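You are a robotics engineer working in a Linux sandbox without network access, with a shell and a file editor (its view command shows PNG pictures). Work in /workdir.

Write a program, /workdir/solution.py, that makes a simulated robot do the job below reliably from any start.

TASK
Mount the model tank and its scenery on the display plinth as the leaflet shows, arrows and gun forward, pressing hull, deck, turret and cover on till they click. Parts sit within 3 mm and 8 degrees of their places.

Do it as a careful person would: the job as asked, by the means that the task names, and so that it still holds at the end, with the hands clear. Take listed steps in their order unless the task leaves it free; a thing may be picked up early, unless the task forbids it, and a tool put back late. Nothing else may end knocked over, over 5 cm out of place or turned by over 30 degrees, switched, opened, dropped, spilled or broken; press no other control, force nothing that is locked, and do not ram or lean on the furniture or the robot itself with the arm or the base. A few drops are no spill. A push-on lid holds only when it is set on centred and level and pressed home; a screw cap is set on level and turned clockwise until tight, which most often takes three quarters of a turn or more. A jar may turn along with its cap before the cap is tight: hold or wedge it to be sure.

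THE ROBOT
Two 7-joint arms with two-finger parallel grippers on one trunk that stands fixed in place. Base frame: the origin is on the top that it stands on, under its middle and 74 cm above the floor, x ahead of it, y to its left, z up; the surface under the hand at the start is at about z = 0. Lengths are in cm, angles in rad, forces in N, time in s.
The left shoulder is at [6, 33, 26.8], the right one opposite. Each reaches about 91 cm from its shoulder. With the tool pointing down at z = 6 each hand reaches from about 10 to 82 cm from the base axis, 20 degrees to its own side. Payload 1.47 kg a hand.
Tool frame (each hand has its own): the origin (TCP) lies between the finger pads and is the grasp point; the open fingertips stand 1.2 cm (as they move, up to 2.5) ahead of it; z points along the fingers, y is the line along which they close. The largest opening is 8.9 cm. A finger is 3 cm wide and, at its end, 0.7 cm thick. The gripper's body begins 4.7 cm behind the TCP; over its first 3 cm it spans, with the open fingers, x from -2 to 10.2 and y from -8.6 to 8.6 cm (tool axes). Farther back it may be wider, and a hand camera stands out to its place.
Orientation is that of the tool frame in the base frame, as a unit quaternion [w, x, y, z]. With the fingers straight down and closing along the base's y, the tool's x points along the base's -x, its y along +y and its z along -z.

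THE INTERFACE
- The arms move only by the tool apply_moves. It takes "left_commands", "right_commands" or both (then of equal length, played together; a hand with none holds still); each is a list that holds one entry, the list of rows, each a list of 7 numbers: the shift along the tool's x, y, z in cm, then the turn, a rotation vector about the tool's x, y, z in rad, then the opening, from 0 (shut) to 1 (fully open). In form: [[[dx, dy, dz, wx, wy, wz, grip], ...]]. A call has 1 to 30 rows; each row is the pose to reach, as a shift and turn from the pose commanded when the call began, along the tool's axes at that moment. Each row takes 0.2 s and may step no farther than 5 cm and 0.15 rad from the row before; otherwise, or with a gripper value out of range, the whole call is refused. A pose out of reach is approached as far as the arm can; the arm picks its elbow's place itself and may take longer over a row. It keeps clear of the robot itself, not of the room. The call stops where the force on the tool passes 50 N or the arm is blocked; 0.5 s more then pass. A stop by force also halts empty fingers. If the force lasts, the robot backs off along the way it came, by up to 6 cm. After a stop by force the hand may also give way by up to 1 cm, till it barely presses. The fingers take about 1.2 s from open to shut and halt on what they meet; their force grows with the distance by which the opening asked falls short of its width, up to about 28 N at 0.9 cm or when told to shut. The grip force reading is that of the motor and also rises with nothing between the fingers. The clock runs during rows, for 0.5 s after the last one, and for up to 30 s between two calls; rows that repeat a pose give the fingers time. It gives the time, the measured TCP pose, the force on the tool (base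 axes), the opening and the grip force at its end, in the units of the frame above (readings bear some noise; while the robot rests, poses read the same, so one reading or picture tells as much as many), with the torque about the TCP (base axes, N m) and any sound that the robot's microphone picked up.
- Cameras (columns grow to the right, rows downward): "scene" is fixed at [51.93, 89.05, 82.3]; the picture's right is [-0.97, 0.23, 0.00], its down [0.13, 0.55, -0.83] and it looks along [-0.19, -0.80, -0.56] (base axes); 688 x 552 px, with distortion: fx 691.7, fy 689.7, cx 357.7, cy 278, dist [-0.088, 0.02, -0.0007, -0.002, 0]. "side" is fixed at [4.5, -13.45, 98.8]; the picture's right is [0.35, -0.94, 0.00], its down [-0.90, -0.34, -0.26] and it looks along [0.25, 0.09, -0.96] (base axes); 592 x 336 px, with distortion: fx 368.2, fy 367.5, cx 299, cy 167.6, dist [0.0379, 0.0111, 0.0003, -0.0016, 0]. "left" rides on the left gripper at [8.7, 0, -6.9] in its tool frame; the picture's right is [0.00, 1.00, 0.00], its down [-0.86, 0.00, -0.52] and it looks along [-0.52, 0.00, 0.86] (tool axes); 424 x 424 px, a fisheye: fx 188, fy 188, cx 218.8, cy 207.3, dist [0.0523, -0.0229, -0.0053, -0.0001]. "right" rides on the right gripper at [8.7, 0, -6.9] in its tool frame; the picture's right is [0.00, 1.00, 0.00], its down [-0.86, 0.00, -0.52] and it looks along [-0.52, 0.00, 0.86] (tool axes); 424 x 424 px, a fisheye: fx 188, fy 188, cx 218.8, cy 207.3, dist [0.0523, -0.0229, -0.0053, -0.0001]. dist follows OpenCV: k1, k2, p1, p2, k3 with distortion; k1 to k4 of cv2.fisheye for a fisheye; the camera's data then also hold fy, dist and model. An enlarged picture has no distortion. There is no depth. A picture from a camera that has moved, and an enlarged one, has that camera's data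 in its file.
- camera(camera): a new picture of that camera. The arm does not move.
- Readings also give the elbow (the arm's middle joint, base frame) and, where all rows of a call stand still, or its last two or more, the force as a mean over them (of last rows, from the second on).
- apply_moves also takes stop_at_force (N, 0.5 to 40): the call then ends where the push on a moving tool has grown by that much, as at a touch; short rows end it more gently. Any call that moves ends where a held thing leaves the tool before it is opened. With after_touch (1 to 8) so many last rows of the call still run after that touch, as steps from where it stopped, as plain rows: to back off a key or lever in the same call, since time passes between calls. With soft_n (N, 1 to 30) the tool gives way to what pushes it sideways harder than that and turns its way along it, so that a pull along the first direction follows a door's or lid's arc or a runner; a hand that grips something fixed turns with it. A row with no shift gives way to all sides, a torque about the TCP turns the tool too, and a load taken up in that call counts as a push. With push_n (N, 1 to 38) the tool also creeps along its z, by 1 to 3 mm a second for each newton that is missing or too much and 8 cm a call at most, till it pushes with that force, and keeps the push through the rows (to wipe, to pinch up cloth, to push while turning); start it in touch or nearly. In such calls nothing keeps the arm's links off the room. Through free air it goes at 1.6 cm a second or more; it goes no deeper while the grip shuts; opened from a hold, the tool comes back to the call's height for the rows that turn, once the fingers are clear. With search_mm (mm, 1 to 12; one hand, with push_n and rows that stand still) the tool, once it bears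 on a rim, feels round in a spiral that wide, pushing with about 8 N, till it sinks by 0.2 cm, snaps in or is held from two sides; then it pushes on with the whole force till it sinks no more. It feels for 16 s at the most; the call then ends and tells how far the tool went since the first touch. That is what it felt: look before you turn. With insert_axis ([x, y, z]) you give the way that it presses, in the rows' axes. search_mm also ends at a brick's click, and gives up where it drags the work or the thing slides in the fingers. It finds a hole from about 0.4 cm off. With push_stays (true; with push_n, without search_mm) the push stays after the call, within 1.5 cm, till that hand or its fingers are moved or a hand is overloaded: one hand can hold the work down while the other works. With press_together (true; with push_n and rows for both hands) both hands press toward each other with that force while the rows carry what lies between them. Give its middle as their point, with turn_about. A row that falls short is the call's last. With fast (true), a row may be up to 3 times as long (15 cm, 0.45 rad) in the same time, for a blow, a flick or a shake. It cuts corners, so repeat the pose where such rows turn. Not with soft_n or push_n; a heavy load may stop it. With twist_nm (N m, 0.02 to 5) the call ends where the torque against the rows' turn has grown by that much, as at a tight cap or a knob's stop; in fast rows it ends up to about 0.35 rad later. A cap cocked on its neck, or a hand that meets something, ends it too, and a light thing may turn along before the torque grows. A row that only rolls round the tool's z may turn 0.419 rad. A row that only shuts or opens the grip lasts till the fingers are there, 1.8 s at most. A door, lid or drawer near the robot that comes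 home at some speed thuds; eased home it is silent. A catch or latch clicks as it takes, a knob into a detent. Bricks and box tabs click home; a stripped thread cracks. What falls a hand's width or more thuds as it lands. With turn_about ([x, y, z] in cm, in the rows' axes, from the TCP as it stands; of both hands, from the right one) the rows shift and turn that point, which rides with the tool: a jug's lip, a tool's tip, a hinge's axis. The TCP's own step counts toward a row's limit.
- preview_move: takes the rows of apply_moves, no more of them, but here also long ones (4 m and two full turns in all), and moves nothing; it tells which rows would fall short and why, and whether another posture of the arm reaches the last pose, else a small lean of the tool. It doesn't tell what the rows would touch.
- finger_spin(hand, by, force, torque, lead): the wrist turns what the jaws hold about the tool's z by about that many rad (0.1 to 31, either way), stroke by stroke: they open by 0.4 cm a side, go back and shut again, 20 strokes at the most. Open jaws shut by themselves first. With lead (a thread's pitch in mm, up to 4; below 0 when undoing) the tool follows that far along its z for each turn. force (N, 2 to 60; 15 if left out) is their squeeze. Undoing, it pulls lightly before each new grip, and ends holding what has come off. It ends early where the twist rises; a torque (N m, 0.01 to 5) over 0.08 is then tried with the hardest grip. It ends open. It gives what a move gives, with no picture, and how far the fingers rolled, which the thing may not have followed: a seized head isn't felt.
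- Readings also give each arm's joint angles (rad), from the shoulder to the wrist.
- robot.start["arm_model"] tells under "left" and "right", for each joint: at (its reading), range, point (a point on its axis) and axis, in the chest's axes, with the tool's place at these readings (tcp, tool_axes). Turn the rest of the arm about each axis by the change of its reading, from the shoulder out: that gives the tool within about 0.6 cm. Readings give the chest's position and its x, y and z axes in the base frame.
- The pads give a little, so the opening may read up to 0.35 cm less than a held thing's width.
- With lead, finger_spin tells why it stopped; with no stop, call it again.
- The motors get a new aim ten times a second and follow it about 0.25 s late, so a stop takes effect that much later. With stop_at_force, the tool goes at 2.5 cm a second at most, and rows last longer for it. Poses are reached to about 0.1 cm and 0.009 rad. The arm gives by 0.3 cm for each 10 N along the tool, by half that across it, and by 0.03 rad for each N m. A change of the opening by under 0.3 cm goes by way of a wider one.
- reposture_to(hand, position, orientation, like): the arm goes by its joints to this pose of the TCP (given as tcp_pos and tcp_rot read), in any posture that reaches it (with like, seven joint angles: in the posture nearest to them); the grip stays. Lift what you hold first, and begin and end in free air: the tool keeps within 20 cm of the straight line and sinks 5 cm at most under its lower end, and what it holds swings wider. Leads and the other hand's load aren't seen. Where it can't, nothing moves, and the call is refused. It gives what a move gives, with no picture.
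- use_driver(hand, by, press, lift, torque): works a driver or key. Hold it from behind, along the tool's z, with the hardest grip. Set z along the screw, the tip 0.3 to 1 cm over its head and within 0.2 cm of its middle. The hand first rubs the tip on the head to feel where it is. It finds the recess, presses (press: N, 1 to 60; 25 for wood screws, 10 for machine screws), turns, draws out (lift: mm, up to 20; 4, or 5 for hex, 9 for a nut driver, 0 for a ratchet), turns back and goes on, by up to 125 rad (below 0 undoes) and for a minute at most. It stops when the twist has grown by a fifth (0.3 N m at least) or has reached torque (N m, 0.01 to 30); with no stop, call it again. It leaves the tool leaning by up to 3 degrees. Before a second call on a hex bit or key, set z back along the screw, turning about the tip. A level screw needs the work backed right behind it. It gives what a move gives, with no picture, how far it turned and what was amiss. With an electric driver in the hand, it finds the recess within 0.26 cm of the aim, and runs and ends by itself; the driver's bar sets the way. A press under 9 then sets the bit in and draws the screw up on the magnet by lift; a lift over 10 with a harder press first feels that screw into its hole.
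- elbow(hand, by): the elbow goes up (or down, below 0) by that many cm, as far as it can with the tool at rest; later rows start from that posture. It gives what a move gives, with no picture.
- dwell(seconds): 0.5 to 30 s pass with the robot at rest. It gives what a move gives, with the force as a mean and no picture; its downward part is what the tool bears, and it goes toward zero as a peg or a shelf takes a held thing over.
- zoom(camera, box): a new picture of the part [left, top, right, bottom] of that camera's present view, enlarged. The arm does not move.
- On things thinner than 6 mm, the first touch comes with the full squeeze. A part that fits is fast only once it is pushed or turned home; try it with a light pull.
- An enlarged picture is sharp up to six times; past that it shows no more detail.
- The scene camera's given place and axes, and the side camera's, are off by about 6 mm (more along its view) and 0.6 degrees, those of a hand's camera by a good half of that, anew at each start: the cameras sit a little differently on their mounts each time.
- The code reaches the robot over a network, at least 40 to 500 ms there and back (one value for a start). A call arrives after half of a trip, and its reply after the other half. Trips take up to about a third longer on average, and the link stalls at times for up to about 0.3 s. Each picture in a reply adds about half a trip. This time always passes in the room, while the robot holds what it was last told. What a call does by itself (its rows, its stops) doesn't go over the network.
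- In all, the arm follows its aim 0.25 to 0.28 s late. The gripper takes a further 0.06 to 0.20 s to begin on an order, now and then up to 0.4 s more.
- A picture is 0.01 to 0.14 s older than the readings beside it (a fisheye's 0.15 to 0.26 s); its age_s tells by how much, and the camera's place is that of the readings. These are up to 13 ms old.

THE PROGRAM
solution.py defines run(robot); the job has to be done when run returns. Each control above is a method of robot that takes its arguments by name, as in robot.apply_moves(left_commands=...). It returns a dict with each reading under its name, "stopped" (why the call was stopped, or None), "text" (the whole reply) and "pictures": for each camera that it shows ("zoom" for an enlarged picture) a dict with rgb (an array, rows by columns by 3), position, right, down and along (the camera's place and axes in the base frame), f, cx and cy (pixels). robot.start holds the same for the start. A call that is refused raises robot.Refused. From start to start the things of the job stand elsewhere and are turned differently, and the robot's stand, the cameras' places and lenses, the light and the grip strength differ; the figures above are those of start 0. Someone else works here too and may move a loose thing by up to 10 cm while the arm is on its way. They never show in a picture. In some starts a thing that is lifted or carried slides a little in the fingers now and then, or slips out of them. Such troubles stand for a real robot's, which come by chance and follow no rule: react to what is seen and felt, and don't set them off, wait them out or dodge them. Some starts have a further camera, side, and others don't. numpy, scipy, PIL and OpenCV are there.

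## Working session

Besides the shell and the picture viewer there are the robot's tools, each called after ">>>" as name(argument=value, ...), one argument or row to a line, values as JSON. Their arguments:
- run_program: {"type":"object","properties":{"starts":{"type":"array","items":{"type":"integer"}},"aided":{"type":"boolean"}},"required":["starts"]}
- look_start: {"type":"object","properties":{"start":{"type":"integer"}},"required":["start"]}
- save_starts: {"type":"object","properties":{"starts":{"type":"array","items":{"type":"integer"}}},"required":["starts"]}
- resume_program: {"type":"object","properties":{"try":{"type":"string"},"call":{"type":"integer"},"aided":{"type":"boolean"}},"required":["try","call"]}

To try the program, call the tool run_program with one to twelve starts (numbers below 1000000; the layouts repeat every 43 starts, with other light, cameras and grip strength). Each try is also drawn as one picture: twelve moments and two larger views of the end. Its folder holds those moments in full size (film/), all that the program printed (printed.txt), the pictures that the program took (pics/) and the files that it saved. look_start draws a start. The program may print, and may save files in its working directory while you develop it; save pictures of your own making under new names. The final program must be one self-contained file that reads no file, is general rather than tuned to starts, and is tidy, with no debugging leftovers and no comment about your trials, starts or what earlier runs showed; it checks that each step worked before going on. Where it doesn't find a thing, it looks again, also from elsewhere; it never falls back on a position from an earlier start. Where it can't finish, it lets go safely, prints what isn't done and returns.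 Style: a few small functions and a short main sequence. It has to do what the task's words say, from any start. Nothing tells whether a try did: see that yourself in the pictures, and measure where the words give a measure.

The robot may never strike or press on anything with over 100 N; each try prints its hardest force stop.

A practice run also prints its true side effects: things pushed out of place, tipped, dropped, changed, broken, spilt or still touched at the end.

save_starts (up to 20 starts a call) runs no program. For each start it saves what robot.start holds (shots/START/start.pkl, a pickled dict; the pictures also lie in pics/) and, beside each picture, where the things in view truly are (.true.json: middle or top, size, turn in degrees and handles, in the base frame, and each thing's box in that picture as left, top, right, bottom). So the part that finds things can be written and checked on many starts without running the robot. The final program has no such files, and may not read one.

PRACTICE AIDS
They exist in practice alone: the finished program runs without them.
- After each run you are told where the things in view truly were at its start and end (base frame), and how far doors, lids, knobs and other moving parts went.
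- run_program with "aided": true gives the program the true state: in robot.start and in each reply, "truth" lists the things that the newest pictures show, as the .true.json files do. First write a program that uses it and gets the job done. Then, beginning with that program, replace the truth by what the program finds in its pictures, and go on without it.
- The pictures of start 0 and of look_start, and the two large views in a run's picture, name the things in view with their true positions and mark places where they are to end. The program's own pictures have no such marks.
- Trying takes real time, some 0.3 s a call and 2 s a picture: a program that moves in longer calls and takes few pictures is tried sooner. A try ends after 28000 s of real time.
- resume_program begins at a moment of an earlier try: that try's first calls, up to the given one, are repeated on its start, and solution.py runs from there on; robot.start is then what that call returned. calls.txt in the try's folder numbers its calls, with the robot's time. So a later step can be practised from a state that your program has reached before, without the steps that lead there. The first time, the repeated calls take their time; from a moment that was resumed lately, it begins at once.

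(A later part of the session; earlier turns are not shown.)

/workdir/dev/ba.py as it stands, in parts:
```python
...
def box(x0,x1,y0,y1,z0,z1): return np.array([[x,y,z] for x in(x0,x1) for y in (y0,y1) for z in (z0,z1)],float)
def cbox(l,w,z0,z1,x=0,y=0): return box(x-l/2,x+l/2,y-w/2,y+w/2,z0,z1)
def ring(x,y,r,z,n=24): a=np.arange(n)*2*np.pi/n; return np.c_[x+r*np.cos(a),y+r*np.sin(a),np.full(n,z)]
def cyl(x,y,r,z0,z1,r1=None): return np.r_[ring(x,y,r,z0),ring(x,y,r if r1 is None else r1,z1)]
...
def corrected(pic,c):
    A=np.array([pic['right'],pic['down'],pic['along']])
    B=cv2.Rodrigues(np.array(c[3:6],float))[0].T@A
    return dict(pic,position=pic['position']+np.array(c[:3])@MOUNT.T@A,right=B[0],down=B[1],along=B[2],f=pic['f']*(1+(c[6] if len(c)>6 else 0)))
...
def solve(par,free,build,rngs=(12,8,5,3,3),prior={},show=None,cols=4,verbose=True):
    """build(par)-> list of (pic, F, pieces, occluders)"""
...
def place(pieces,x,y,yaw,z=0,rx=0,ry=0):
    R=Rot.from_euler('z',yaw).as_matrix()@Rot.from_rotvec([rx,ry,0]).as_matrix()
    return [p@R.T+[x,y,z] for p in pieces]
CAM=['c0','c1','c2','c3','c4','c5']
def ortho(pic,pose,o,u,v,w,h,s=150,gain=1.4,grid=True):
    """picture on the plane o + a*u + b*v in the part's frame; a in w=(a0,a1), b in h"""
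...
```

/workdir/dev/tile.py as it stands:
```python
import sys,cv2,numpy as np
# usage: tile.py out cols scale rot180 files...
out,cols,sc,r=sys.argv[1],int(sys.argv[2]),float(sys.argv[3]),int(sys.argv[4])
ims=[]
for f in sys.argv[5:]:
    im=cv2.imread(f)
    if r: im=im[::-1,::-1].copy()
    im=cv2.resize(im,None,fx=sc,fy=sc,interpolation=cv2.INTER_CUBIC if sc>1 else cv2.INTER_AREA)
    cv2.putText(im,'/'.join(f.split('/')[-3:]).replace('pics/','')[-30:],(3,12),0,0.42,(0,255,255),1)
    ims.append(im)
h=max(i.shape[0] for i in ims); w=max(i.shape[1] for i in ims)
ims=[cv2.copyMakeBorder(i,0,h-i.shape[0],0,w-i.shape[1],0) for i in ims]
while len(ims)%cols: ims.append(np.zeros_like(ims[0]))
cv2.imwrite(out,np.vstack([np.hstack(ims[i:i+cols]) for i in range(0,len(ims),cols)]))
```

>>> run_program(
  starts=[8],
  aided=true,
)

```text
start 8: the program crashed; ended at 102 s after 73 calls; force stops 0; side effects: none; picture: runs/008_start8/film.png
truly, at the start (base frame, cm): display plinth middle [27.2, -6.6, 1.2], turned -97.0 degrees; miniature brick wall middle [45.6, 15.1, 1.2], turned -115.0 degrees; name plate middle [43.7, 5.4, 1.0], turned 83.0 degrees; miniature fir tree middle [34.2, 16.3, 2.1], turned -7.0 degrees; miniature oil drums middle [50.4, 4.9, 0.9], turned 111.0 degrees; tracked lower hull middle [34.4, -22.9, 0.9], turned -15.0 degrees; model deck middle [38.7, -9.1, 0.5], turned 61.0 degrees; model turret middle [39.6, -34.0, 0.7], turned 30.0 degrees; clear display cover middle [30.0, 9.1, 2.9], turned 4.0 degrees; toy tank carton middle [67.0, 29.1, 15.0], turned -92.0 degrees; toy tank carton middle [67.0, 29.5, 5.0], turned -89.0 degrees; display case leaflet middle [64.2, -9.9, 13.3], turned -91.0 degrees; commander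 figure middle [45.0, 46.0, 1.7], turned -90.0 degrees; turret roof middle [36.5, 45.1, 0.8], turned -84.0 degrees; toy turret middle [27.0, 45.1, 1.0], turned -95.0 degrees
truly, at the end (base frame, cm): display plinth middle [27.2, -6.6, 1.2], turned -97.0 degrees; miniature brick wall middle [45.6, 15.1, 1.2], turned -115.0 degrees; name plate middle [43.7, 5.4, 1.0], turned 83.0 degrees; miniature fir tree middle [34.2, 16.3, 2.1], turned -7.0 degrees; miniature oil drums middle [50.4, 4.9, 0.9], turned 111.0 degrees; tracked lower hull middle [34.5, -22.9, 0.9], turned -15.0 degrees; model deck middle [38.7, -9.2, 0.5], turned 61.0 degrees; model turret middle [39.7, -33.9, 0.7], turned 30.0 degrees; clear display cover middle [30.0, 9.1, 2.9], turned 4.0 degrees; display case leaflet middle [64.2, -9.9, 13.3], turned -91.0 degrees; toy tank carton middle [67.0, 29.1, 15.0], turned -92.0 degrees; toy tank carton middle [67.0, 29.5, 5.0], turned -89.0 degrees; turret roof middle [36.5, 45.1, 0.8], turned -84.0 degrees
86 -0.169 -0.023  2.337 -0.003  0.97  -0.908] 72.3 [ 0.04 -0.01  0.06] None
[{'name': 'model deck', 'centre': [38.0, -8.1, 16.4], 'size': [9.8, 4.1, 1.0], 'yaw': 90.0, 'tilt': 1, 'foot_top_z': [15.8, 17.0]}] [38.04 -8.01 19.06]
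ik [ 0.63 -0.09 -0.    2.41 -0.    0.82 -0.43]
got [ 0.632 -0.093  0.     2.417 -0.003  0.812 -0.433] 73.8 [-0.01 -0.02  0.01] None
ik [ 0.01 -0.24  0.    2.56  0.    0.82 -0.51]
got [ 0.019 -0.239 -0.005  2.564 -0.003  0.813 -0.511] 80.8 [0.05512887 0.09       0.03      ] None
model turret 3.47 28.1 [-0.2, 1.1, 0.2] [-0.07487113 -0.01        0.06872732]
ik [ 0.66 -0.25  0.    2.09  0.    1.3   0.66]
got [ 0.621 -0.246  0.038  2.091  0.007  1.299  0.656] 90.5 [-0.02 -0.02  0.01] None
[{'name': 'model turret', 'centre': [35.3, -8.0, 27.9], 'size': [10.7, 3.5, 1.4], 'yaw': 0.0, 'tilt': 0, 'foot_top_z': [27.1, 28.6]}] [37.98 -8.02 30.01]
ik [ 0.66 -0.17  0.    2.33  0.    0.97  0.66]
got [ 0.609 -0.166  0.054  2.335  0.007  0.972  0.656] 91.7 [ 0.    0.01 -0.04] None
[{'name': 'model turret', 'centre': [35.3, -8.0, 16.8], 'size': [10.7, 3.5, 1.4], 'yaw': 0.0, 'tilt': 0, 'foot_top_z': [16.1, 17.6]}] [38.   -7.99 18.96]
ik [ 0.67 -0.17 -0.    2.34 -0.    0.97 -0.91]
got [ 0.71  -0.169 -0.044  2.339 -0.01   0.967 -0.894] 94.3 [-0.01  0.01 -0.01] None
[{'name': 'model turret', 'centre': [38.0, -10.6, 16.8], 'size': [10.7, 3.5, 1.4], 'yaw': 90.0, 'tilt': 0, 'foot_top_z': [16.1, 17.6]}] [37.99 -7.99 18.99]
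ik [ 0.01 -0.24  0.    2.56  0.    0.82 -0.51]
got [ 0.024 -0.241 -0.01   2.566 -0.007  0.813 -0.504] 96.7 [0.03512887 0.08       0.05      ] None
ik [ 1.02  0.41  0.03  1.76 -0.02  0.97  1.18]
Traceback (most recent call last):
  File "solution.py", line 85, in run
    R.jump(c+[0,0,14],down(yaw)); R.go(g=min(1,(w+1.6)/8.9))
    ~~~~~~^^^^^^^^^^^^^^^^^^^^^^
  File "solution.py", line 55, in jump
    o=s.take(s.r.reposture_to(hand=s.side,position=[float(x) for x in p],orientation=quat(R),**kw))
             ~~~~~~~~~~~~~~~~^^^^^^^^^^^^^^^^^^^^^^^^^^^^^^^^^^^^^^^^^^^^^^^^^^^^^^^^^^^^^^^^^^^^^
Refused: it found no way there; nothing moved
```

```bash
cd /workdir; grep -v -E '^(ik|got)' runs/008_start8/printed.txt | head -48;  python3 dev/tile.py dev/t.png 4 1.15 0 $(ls runs/008_start8/pics/*.png | tail -n +5)
```

```text
[ 0.288 -0.073 -0.274  2.651  1.573  1.541  0.559] [38.05  8.06 25.02]
0.8 7.03 0.0 5.6
0.6 5.29 0.1 6.8
0.4 3.58 0.0 7.9
0.2 1.78 0.0 9.1
0.1 0.78 0.1 10.3
0 0.03 22.6 11.3
time_s: 19.6
left_tcp_pos: [38.01, 8.02, 25.02]
left_tcp_rot: [0.501, 0.501, 0.5, -0.498]
left_force: [0.7, -1.4, -0.2]
left_torque: [-0.01, 0.01, 0.0]
left_width: 8.89
left_finger_force: 0.1
left_joint angles: [0.288, -0.075, -0.272, 2.653, 1.573, 1.541, 0.557]
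left_elbow: [9.03, 33.58, 56.22]
right_tcp_pos: [29.99, -35.98, 2.43]
right_tcp_rot: [-0.001, 1.0, 0.0, 0.0]
right_force: [0.6, -0.2, -0.6]
right_torque: [-0.01, -0.03, 0.02]
right_width: 0.03
right_finger_force: 22.6
right_joint angles: [-0.129, -0.269, 0.007, 3.051, 0.01, 0.361, -0.133]
right_elbow: [3.37, -32.5, 56.3]
right joints allow a turn about the tool's z of: [3.491, -3.665]
chest position: [0.01, 0.01, 26.81]
chest axes: [[1.0, 0.0, 0.0], [0.0, 1.0, 0.0], [0.0, 0.0, 1.0]]
stopped in row 10 (right hand): the force on the tool changed by as much as was asked; the commanded pose now lies on the row's line, as far along as the tool got [ 29.99 -35.98   2.43] [0.6, -0.2, -0.6] 0.03 2.424330774740979 [ 38.72 -35.97   9.34]
 [ 30.05 -36.06   2.4 ] [0.1, -0.3, 0.2] 4.11 2.373357622475931 [ 38.79 -36.01   9.31]
 [ 30.06 -35.88   1.26] [0.2, 0.1, 0.9] 8.89 1.201112959243782 [ 38.71 -35.79   8.22]
  6.020e-01] 36.4 [-0.04  0.02  0.  ] None
tracked lower hull 4.09 26.6 [-0.7, -0.6, -0.1] [ 0.04        0.07       -0.06442914]
[{'name': 'tracked lower hull', 'centre': [38.0, -8.0, 28.0], 'size': [10.0, 4.1, 1.8], 'yaw': 0.0, 'tilt': 0, 'foot_top_z': [27.1, 28.9]}] [38.04 -7.97 30.  ]
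[{'name': 'tracked lower hull', 'centre': [38.0, -8.0, 17.0], 'size': [10.0, 4.1, 1.8], 'yaw': 0.0, 'tilt': 0, 'foot_top_z': [16.1, 17.9]}] [38.   -8.03 18.95]
[{'name': 'tracked lower hull', 'centre': [38.0, -8.0, 17.0], 'size': [10.0, 4.1, 1.8], 'yaw': 90.0, 'tilt': 0, 'foot_top_z': [16.1, 17.9]}] [37.99 -8.02 18.98]
  5.950e-01] 52.6 [ 0.01 -0.01 -0.04] None
model deck 3.94 28.0 [0.1, -0.3, -0.6] [ 0.13       -0.01        0.07557086]
[{'name': 'model deck', 'centre': [38.0, -8.1, 27.8], 'size': [9.8, 4.1, 1.0], 'yaw': 0.0, 'tilt': 0, 'foot_top_z': [27.3, 28.3]}] [38.04 -8.08 30.05]
[{'name': 'model deck', 'centre': [38.0, -8.0, 16.7], 'size': [9.8, 4.1, 1.0], 'yaw': 0.0, 'tilt': 0, 'foot_top_z': [16.2, 17.3]}] [38.02 -8.02 18.95]
[{'name': 'model deck', 'centre': [38.0, -8.1, 16.4], 'size': [9.8, 4.1, 1.0], 'yaw': 90.0, 'tilt': 1, 'foot_top_z': [15.8, 17.0]}] [38.04 -8.01 19.06]
model turret 3.47 28.1 [-0.2, 1.1, 0.2] [-0.07487113 -0.01        0.06872732]
[{'name': 'model turret', 'centre': [35.3, -8.0, 27.9], 'size': [10.7, 3.5, 1.4], 'yaw': 0.0, 'tilt': 0, 'foot_top_z': [27.1, 28.6]}] [37.98 -8.02 30.01]
[{'name': 'model turret', 'centre': [35.3, -8.0, 16.8], 'size': [10.7, 3.5, 1.4], 'yaw': 0.0, 'tilt': 0, 'foot_top_z': [16.1, 17.6]}] [38.   -7.99 18.96]
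[{'name': 'model turret', 'centre': [38.0, -10.6, 16.8], 'size': [10.7, 3.5, 1.4], 'yaw': 90.0, 'tilt': 0, 'foot_top_z': [16.1, 17.6]}] [37.99 -7.99 18.99]
Traceback (most recent call last):
```

View /workdir/dev/t.png

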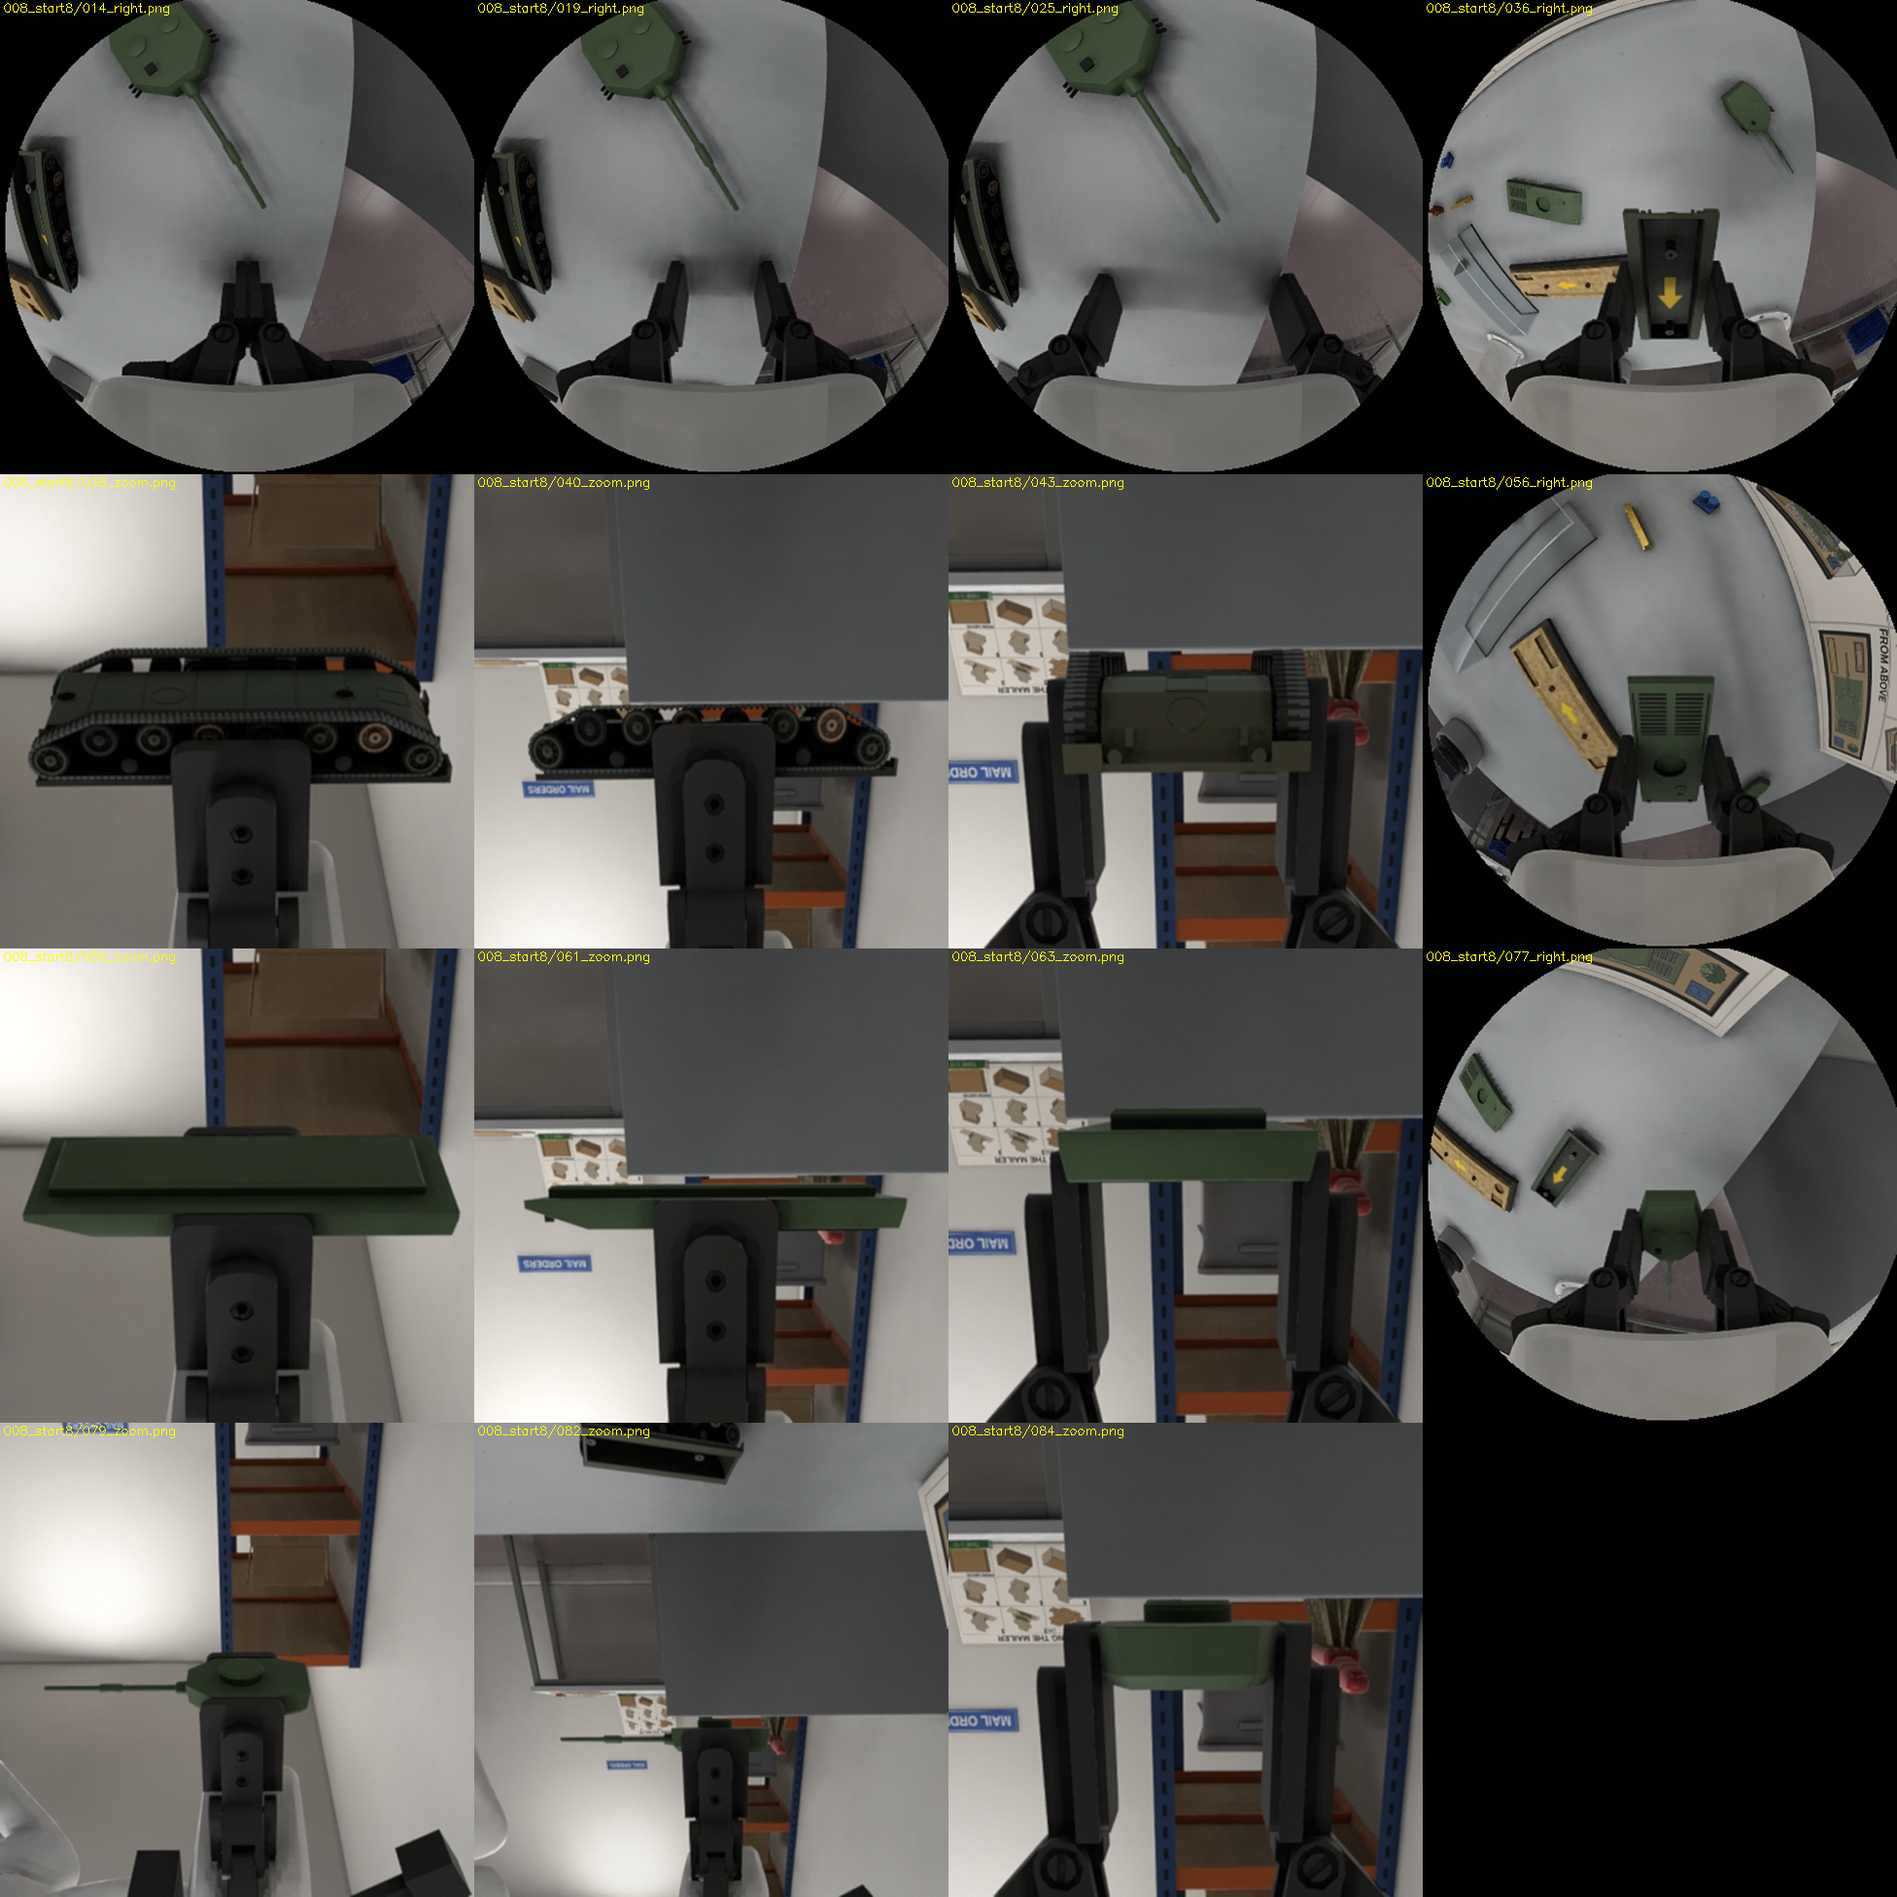

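```bash
cd /workdir/dev; cat > o2.py <<'EOF'
from ba import *
par=pickle.load(open('par8.pkl','rb'))
pics=[corrected(p,[par[k] for k in CAM]) for p in pickle.load(open('/workdir/runs/007_start8/close8.pkl','rb'))]
import json
def f(i,pose,z): return ortho(pics[i],(pose[0],pose[1],np.radians(pose[2])),(0,0,z),(1,0,0),(0,1,0),(-5.6,5.6),(-2.5,2.5),s=85,gain=2)
def ld(n):
    p={k:np.array(v) if isinstance(v,list) else v for k,v in json.load(open(f'/workdir/runs/008_start8/pics/{n}_zoom.json')).items()}; p['rgb']=cv2.imread(f'/workdir/runs/008_start8/pics/{n}_zoom.png')[...,::-1]; return p
def g(n,c,y): return ortho(ld(n),(c[0],c[1],0,c[2]),(0,y,0),(1,0,0),(0,0,1),(-5.6,5.6),(-1.5,3.5),s=85,gain=2)
cv2.imwrite('t.png',np.vstack([np.hstack([f(27,(34.4,-22.9,-15),1.8),g('040',(38,-8,16.1),2.05)]),np.hstack([f(35,(38.7,-9.1,61),1.0),g('061',(38,-8,16.25),1.6)]),np.hstack([f(43,(39.6,-34,30),1.2),g('082',(35.3,-8,16.1),0)])]))
EOF
python3 o2.py
```

```text
(no output)
```

View /workdir/dev/t.png

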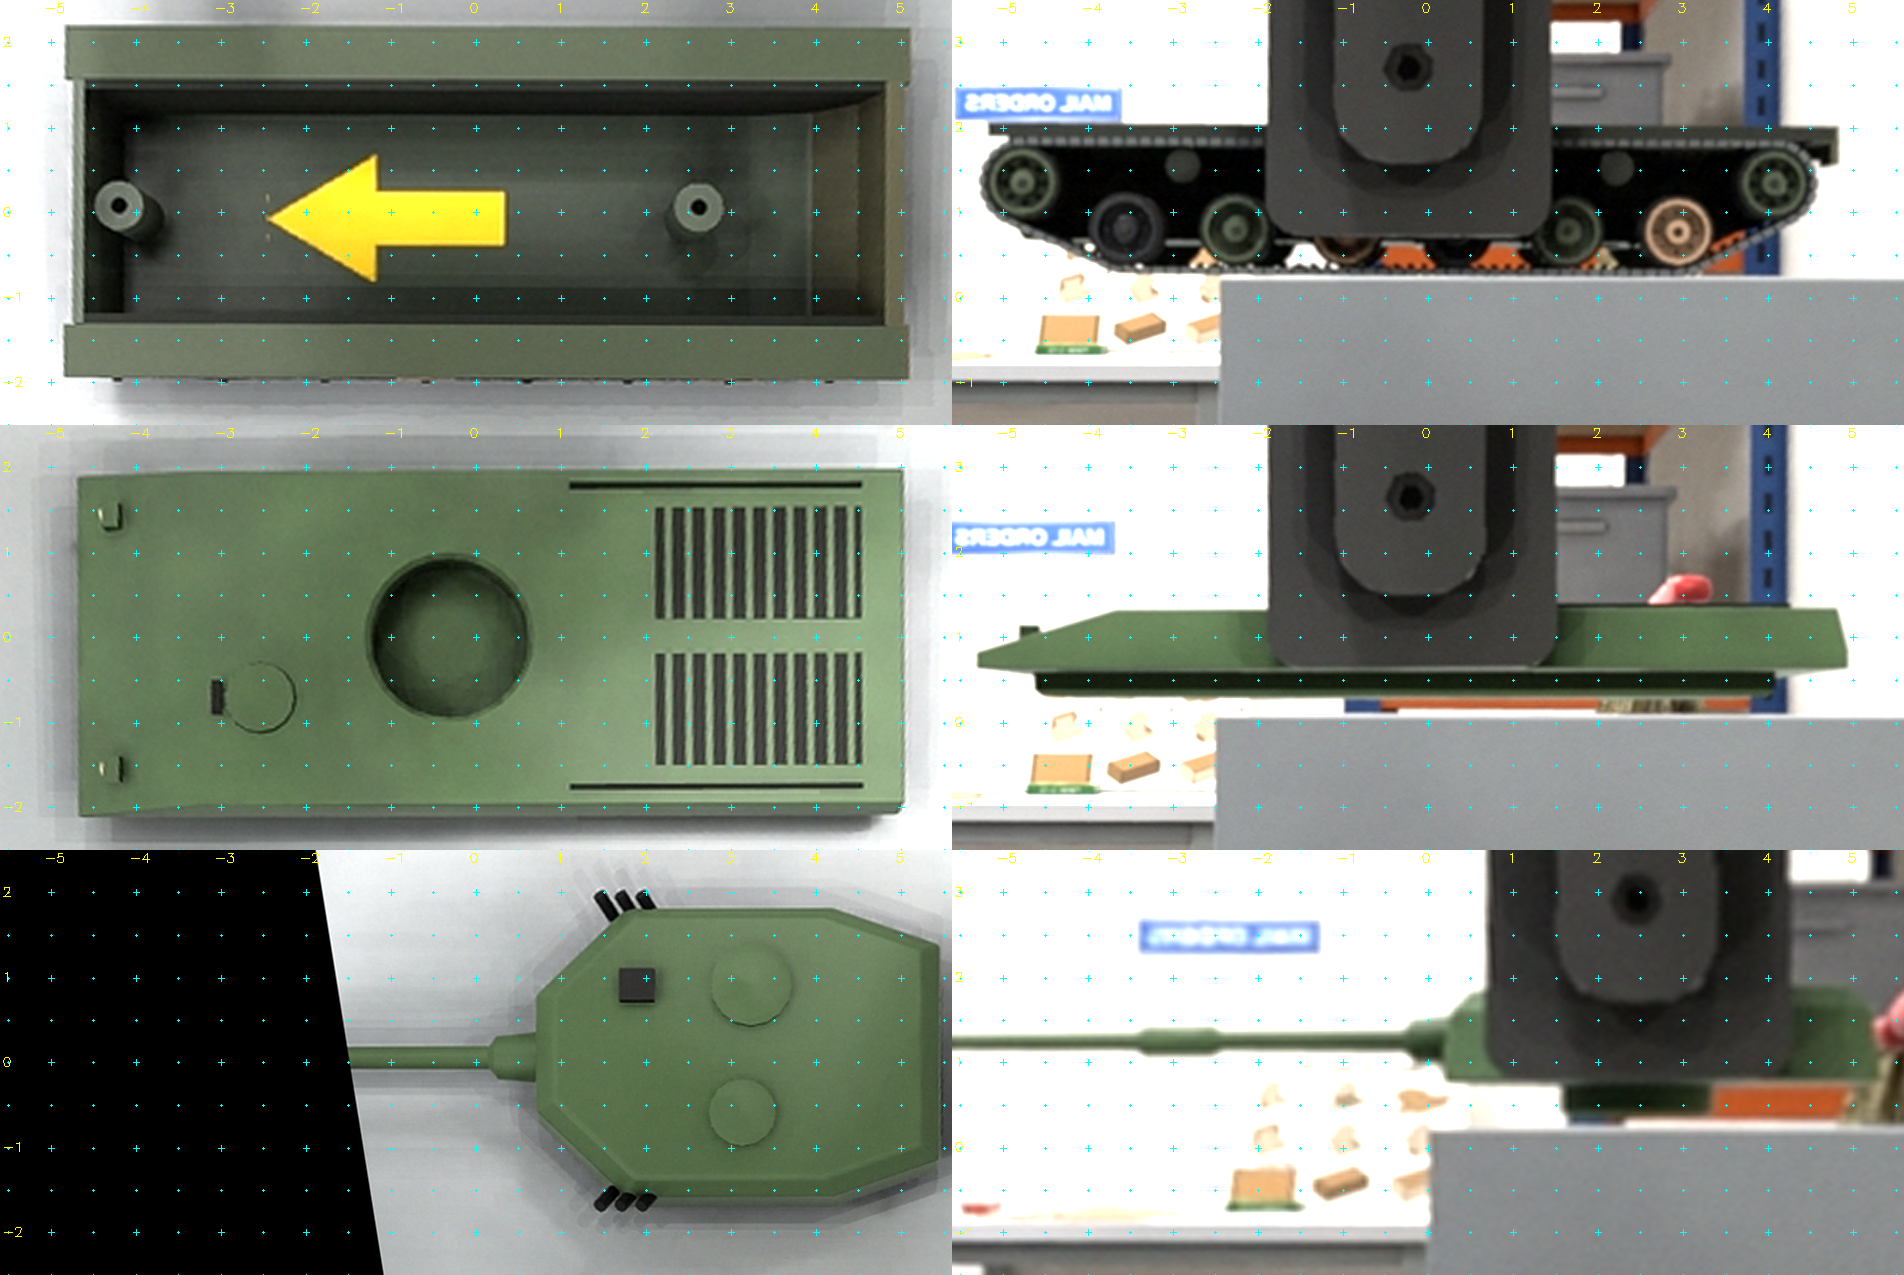

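```bash
cd /workdir/dev; cat > ba2.py <<'EOF'
from ba import *
par8=pickle.load(open('par8.pkl','rb'))
raw8=pickle.load(open('/workdir/runs/007_start8/close8.pkl','rb'))
raw0=pickle.load(open('/workdir/runs/006_start0/close0.pkl','rb'))
def lin(p,w): return cv2.GaussianBlur(p['rgb'].astype(np.float32),(0,0),.7)@np.array(w,np.float32)
def mir(v): v=np.array(v,float); return np.r_[v,v*[1,-1,1]]
def fit(name,pics,shape,par,w,free=None,cam=None,show=None,rngs=(16,10,6,4,3),marks=None):
    pics=[p for p in pics if p['name']==name]; th=pics[0]['th']; F=[lin(p,w) for p in pics]
    G=[lin(p,marks[1]) for p in pics] if marks else F
    free=list(par) if free is None else free
    par=dict(dict(x=th['centre'][0],y=th['centre'][1],yaw=np.radians(th['yaw']),z=0,**{k:(cam or {}).get(k,0) for k in CAM}),**par)
    def build(p):
        P=place(shape(p),p['x'],p['y'],p['yaw'],p['z']); c=[p[k] for k in CAM]
        out=[(corrected(pic,c),f,P,()) for pic,f in zip(pics,F)]
        if marks: out+=[(corrected(pic,c),f,place(marks[0](p),p['x'],p['y'],p['yaw'],p['z']),()) for pic,f in zip(pics,G)]
        return out
    print('==',name,th['centre'],th['yaw'])
    par=solve(par,['x','y','yaw']+[f for f in free if f in CAM],build,rngs[:2],verbose=False)
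    return solve(par,['x','y','yaw']+free,build,rngs,show=show)
C5=['c0','c1','c3','c4','c5']
par0=fit('display plinth',raw0,lambda p:[cbox(19.3,5.3,1.2,2.0)],{},(.5,.5,-1),CAM,rngs=(8,5,3,2))
for p in raw8[1:24]: p['name']='pl'; p['th']=raw8[8]['th']
par8=fit('pl',raw8,lambda p:[cbox(19.3,5.3,1.2,2.0)],{},(.5,.5,-1),CAM)
pickle.dump((par0,par8),open('cal.pkl','wb'))
fit('miniature brick wall',raw0,lambda p:[cbox(p['L'],p['W'],0,p['h0']),cbox(p['l1'],p['t'],.4,p['h1']),cbox(p['l2'],p['t'],.4,p['h2']),cbox(p['l3'],p['t'],.4,p['h3']),cbox(p['l4'],p['t'],.4,p['h4'])],dict(z=0,L=3.6,W=1,h0=.4,t=.7,l1=3.3,h1=1.6,l2=2.8,h2=1.85,l3=2.3,h3=2.1,l4=1.9,h4=2.3),(1,-.5,-.5),cam=par0,show='m_wall.png')
fit('name plate',raw0,lambda p:[cbox(p['L'],p['W'],0,p['h0']),cbox(p['l1'],p['t'],.4,p['h1'])],dict(z=0,L=4.6,W=.8,h0=.4,t=.5,l1=4.6,h1=1.9),(.5,.5,-1),cam=par0,show='m_plate.png')
fit('miniature oil drums',raw0,lambda p:[cbox(p['L'],p['W'],0,p['h0']),cyl(p['a'],0,p['r'],.4,p['h1']),cyl(-p['a'],0,p['r'],.4,p['h1'])],dict(z=0,L=2,W=1.6,h0=.4,a=.48,r=.45,h1=1.8),(-.7,-.3,1),cam=par0,show='m_drums.png')
fit('miniature fir tree',raw0,lambda p:[cyl(0,0,p['r0'],0,p['h0']),np.r_[ring(0,0,p['r1'],.7),ring(0,0,p['r2'],1.4),ring(0,0,p['r3'],2.4),[[0,0,p['h1']]]]],dict(z=0,r0=.8,h0=.4,r1=.9,r2=.9,r3=.65,h1=4.2),(0,1,-1),cam=par0,show='m_tree.png')
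arrow=lambda p:[box(p['a0']+1.38,p['a0']+3,-.34,.34,p['za'],p['za']),mir([[p['a0'],0,p['za']],[p['a0']+1.38,.81,p['za']]])]
fit('hull',raw8,lambda p:[box(-p['L'],p['L'],p['wi'],p['W'],1.6,p['h']),box(-p['L'],p['L'],-p['wi'],-p['W'],1.6,p['h']),mir([[p['f'],2.03,p['h']],[p['b'],2.03,p['h']],[-4.7,2.03,.9],[4.6,2.03,.9],[-3.3,p['W2'],0],[3.1,p['W2'],0]])],dict(L=4.97,W=2.05,W2=2.05,h=1.8,f=-4.87,b=4.85,wi=1.45,a0=-2.75,za=.5),(-1,-1,-1),free=['L','W','W2','h','f','b','a0','za'],cam=par8,show='m_hull.png',marks=(arrow,(.5,.5,-1)))
fit('deck',raw8,lambda p:[mir([[-p['L'],p['W'],p['h0']],[p['L'],p['W'],p['h0']],[-p['L'],p['W'],p['h0']+.15],[p['L'],p['W'],p['h0']+.15],[p['f'],p['w'],p['h']],[p['b'],p['w'],p['h']]])],dict(L=4.9,W=2.05,h0=.3,f=-3.35,b=4.75,w=1.9,h=1),(-.4,1,-.6),cam=par8,show='m_deck.png')
tur=lambda p:[mir([[-p['L'],p['w0'],p['h0']],[p['x1'],p['W'],p['h0']],[p['x2'],p['W'],p['h0']],[p['L'],p['w3'],p['h0']],[-p['L'],p['w0'],p['h1']],[p['x1'],p['W'],p['h1']],[p['x2'],p['W'],p['h1']],[p['L'],p['w3'],p['h1']],[p['t0'],p['v0'],p['h']],[p['t1'],p['V'],p['h']],[p['t2'],p['V'],p['h']],[p['t3'],p['v3'],p['h']]]),np.array([[x,p['r']*np.cos(a),p['zg']+p['r']*np.sin(a)] for x in (p['xg'],-2) for a in np.arange(8)*np.pi/4])]
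tp=dict(L=2.45,W=1.75,w0=.7,w3=1.3,x1=-1.3,x2=1.2,h0=.4,h1=.7,h=1.4,t0=-2.1,v0=.6,t1=-1.1,t2=1.0,t3=2.1,V=1.5,v3=1.1,r=.125,zg=.85,xg=-8.25)
q=fit('turret',raw8,tur,tp,(-.4,1,-.6),cam=par8,show='m_turret.png')
for p in raw0:
    if p['name']=='model turret': p['th']=dict(p['th'],centre=np.array(p['th']['centre'])+2.9*np.array([np.cos(.698),np.sin(.698),0]))
fit('model turret',raw0,tur,{k:q[k] for k in tp},(-.4,1,-.6),free=['xg','zg','r'],cam=par0)
EOF
python3 ba2.py; python3 tile.py t.png 2 0.5 0 m_wall.png m_plate.png m_drums.png m_tree.png m_hull.png m_deck.png m_turret.png
```

```text
== display plinth [29.6, -13.4, 1.2] -180.0
median |res| px 0.079 [0.07, 0.08, 0.09, 0.08]
{'x': 29.5356, 'y': -13.4004, 'yaw': -3.519, 'c0': -0.7083, 'c1': 0.8885, 'c2': 0.1812, 'c3': 0.0136, 'c4': -0.1968, 'c5': 0.3332}
== pl [27.2 -6.6  1.2] -97.0
median |res| px 0.295 [0.22, 0.16, 0.19, 0.36, 0.12, 0.04, 0.16, 0.39, 0.48, 1.0, 0.52, 0.14, 0.23, 1.64, 0.19, 0.5, 1.23, 0.16, 0.32, 0.25, 0.45, 1.81, 0.11]
{'x': 27.2439, 'y': -6.5611, 'yaw': -1.6918, 'c0': -0.0311, 'c1': -0.1303, 'c2': -0.0697, 'c3': 0.0112, 'c4': -0.0029, 'c5': -0.0003}
== miniature brick wall [33.8, 7.0, 1.2] -139.0
median |res| px 0.832 [0.66, 1.05, 0.6, 0.87, 1.1, 0.7, 0.6, 1.04]
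{'x': 33.7955, 'y': 6.9846, 'yaw': -2.4046, 'z': 0.0821, 'L': 3.618, 'W': 0.9801, 'h0': 0.3666, 't': 0.6909, 'l1': 3.4269, 'h1': 1.3136, 'l2': 2.7839, 'h2': 1.869, 'l3': 2.3318, 'h3': 1.9185, 'l4': 1.9544, 'h4': 2.1851}
== name plate [43.3, -4.6, 1.0] -153.0
median |res| px 0.892 [0.84, 0.91, 1.02, 0.93, 0.69, 0.88]
{'x': 43.2724, 'y': -4.6128, 'yaw': -2.6877, 'z': 0.1355, 'L': 4.4332, 'W': 0.8191, 'h0': 0.3501, 't': 0.4962, 'l1': 4.5454, 'h1': 1.8262}
== miniature oil drums [19.9, -2.7, 0.9] -32.0
median |res| px 0.803 [1.35, 0.92, 0.78, 0.65, 0.75, 0.81, 0.8, 0.8]
{'x': 19.9167, 'y': -2.6835, 'yaw': -0.5311, 'z': 0.05, 'L': 2.0287, 'W': 1.6753, 'h0': 0.1253, 'a': 0.4324, 'r': 0.4916, 'h1': 1.7391}
== miniature fir tree [48.4, -7.3, 2.1] 88.0
median |res| px 0.752 [0.89, 0.65, 0.61, 0.72, 0.99]
{'x': 48.3845, 'y': -7.2907, 'yaw': 1.5411, 'z': -0.0685, 'r0': 0.774, 'h0': 0.4018, 'r1': 0.9432, 'r2': 0.9117, 'r3': 0.6412, 'h1': 2.9827}
== hull [34.4, -22.9, 0.9] -15.0
median |res| px 0.485 [0.57, 0.55, 0.44, 0.44, 0.43, 0.4, 0.34, 0.94, 0.38, 0.56, 0.61, 0.46, 0.76, 0.57, 0.09, 1.11]
{'x': 34.5579, 'y': -22.826, 'yaw': -0.2649, 'L': 4.9252, 'W': 2.0523, 'W2': 1.8275, 'h': 1.9957, 'f': -4.6994, 'b': 4.8785, 'a0': -2.7575, 'za': 0.8145}
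== deck [38.7, -9.1, 0.5] 61.0
median |res| px 0.193 [0.81, 1.09, 0.35, 0.12, 0.15, 0.11, 0.27, 0.24]
{'x': 38.7846, 'y': -9.0108, 'yaw': 1.0691, 'L': 4.9292, 'W': 2.0235, 'h0': 0.5142, 'f': -3.3479, 'b': 4.8788, 'w': 1.9643, 'h': 1.177}
== turret [ 41.76506351 -32.75         0.7       ] 30.0
median |res| px 0.347 [0.3, 0.42, 0.27, 0.53, 0.62, 0.25, 0.23, 0.62]
{'x': 42.2224, 'y': -32.4739, 'yaw': 0.5235, 'L': 2.3264, 'W': 1.6501, 'w0': 0.7232, 'w3': 1.2501, 'x1': -1.3501, 'x2': 1.1473, 'h0': 0.51, 'h1': 1.3873, 'h': 1.5583, 't0': -2.1769, 'v0': 0.6128, 't1': -1.1883, 't2': 1.0675, 't3': 2.1921, 'V': 1.5923, 'v3': 1.2043, 'r': 0.1246, 'zg': 1.1219, 'xg': -8.2502}
== model turret [ 45.82177437 -25.83620853   0.7       ] 40.0
median |res| px 1.021 [1.07, 1.02, 0.88, 1.05]
{'x': 45.7605, 'y': -25.9875, 'yaw': 0.6898, 'xg': -8.1608, 'zg': 0.6485, 'r': 0.1614}
```

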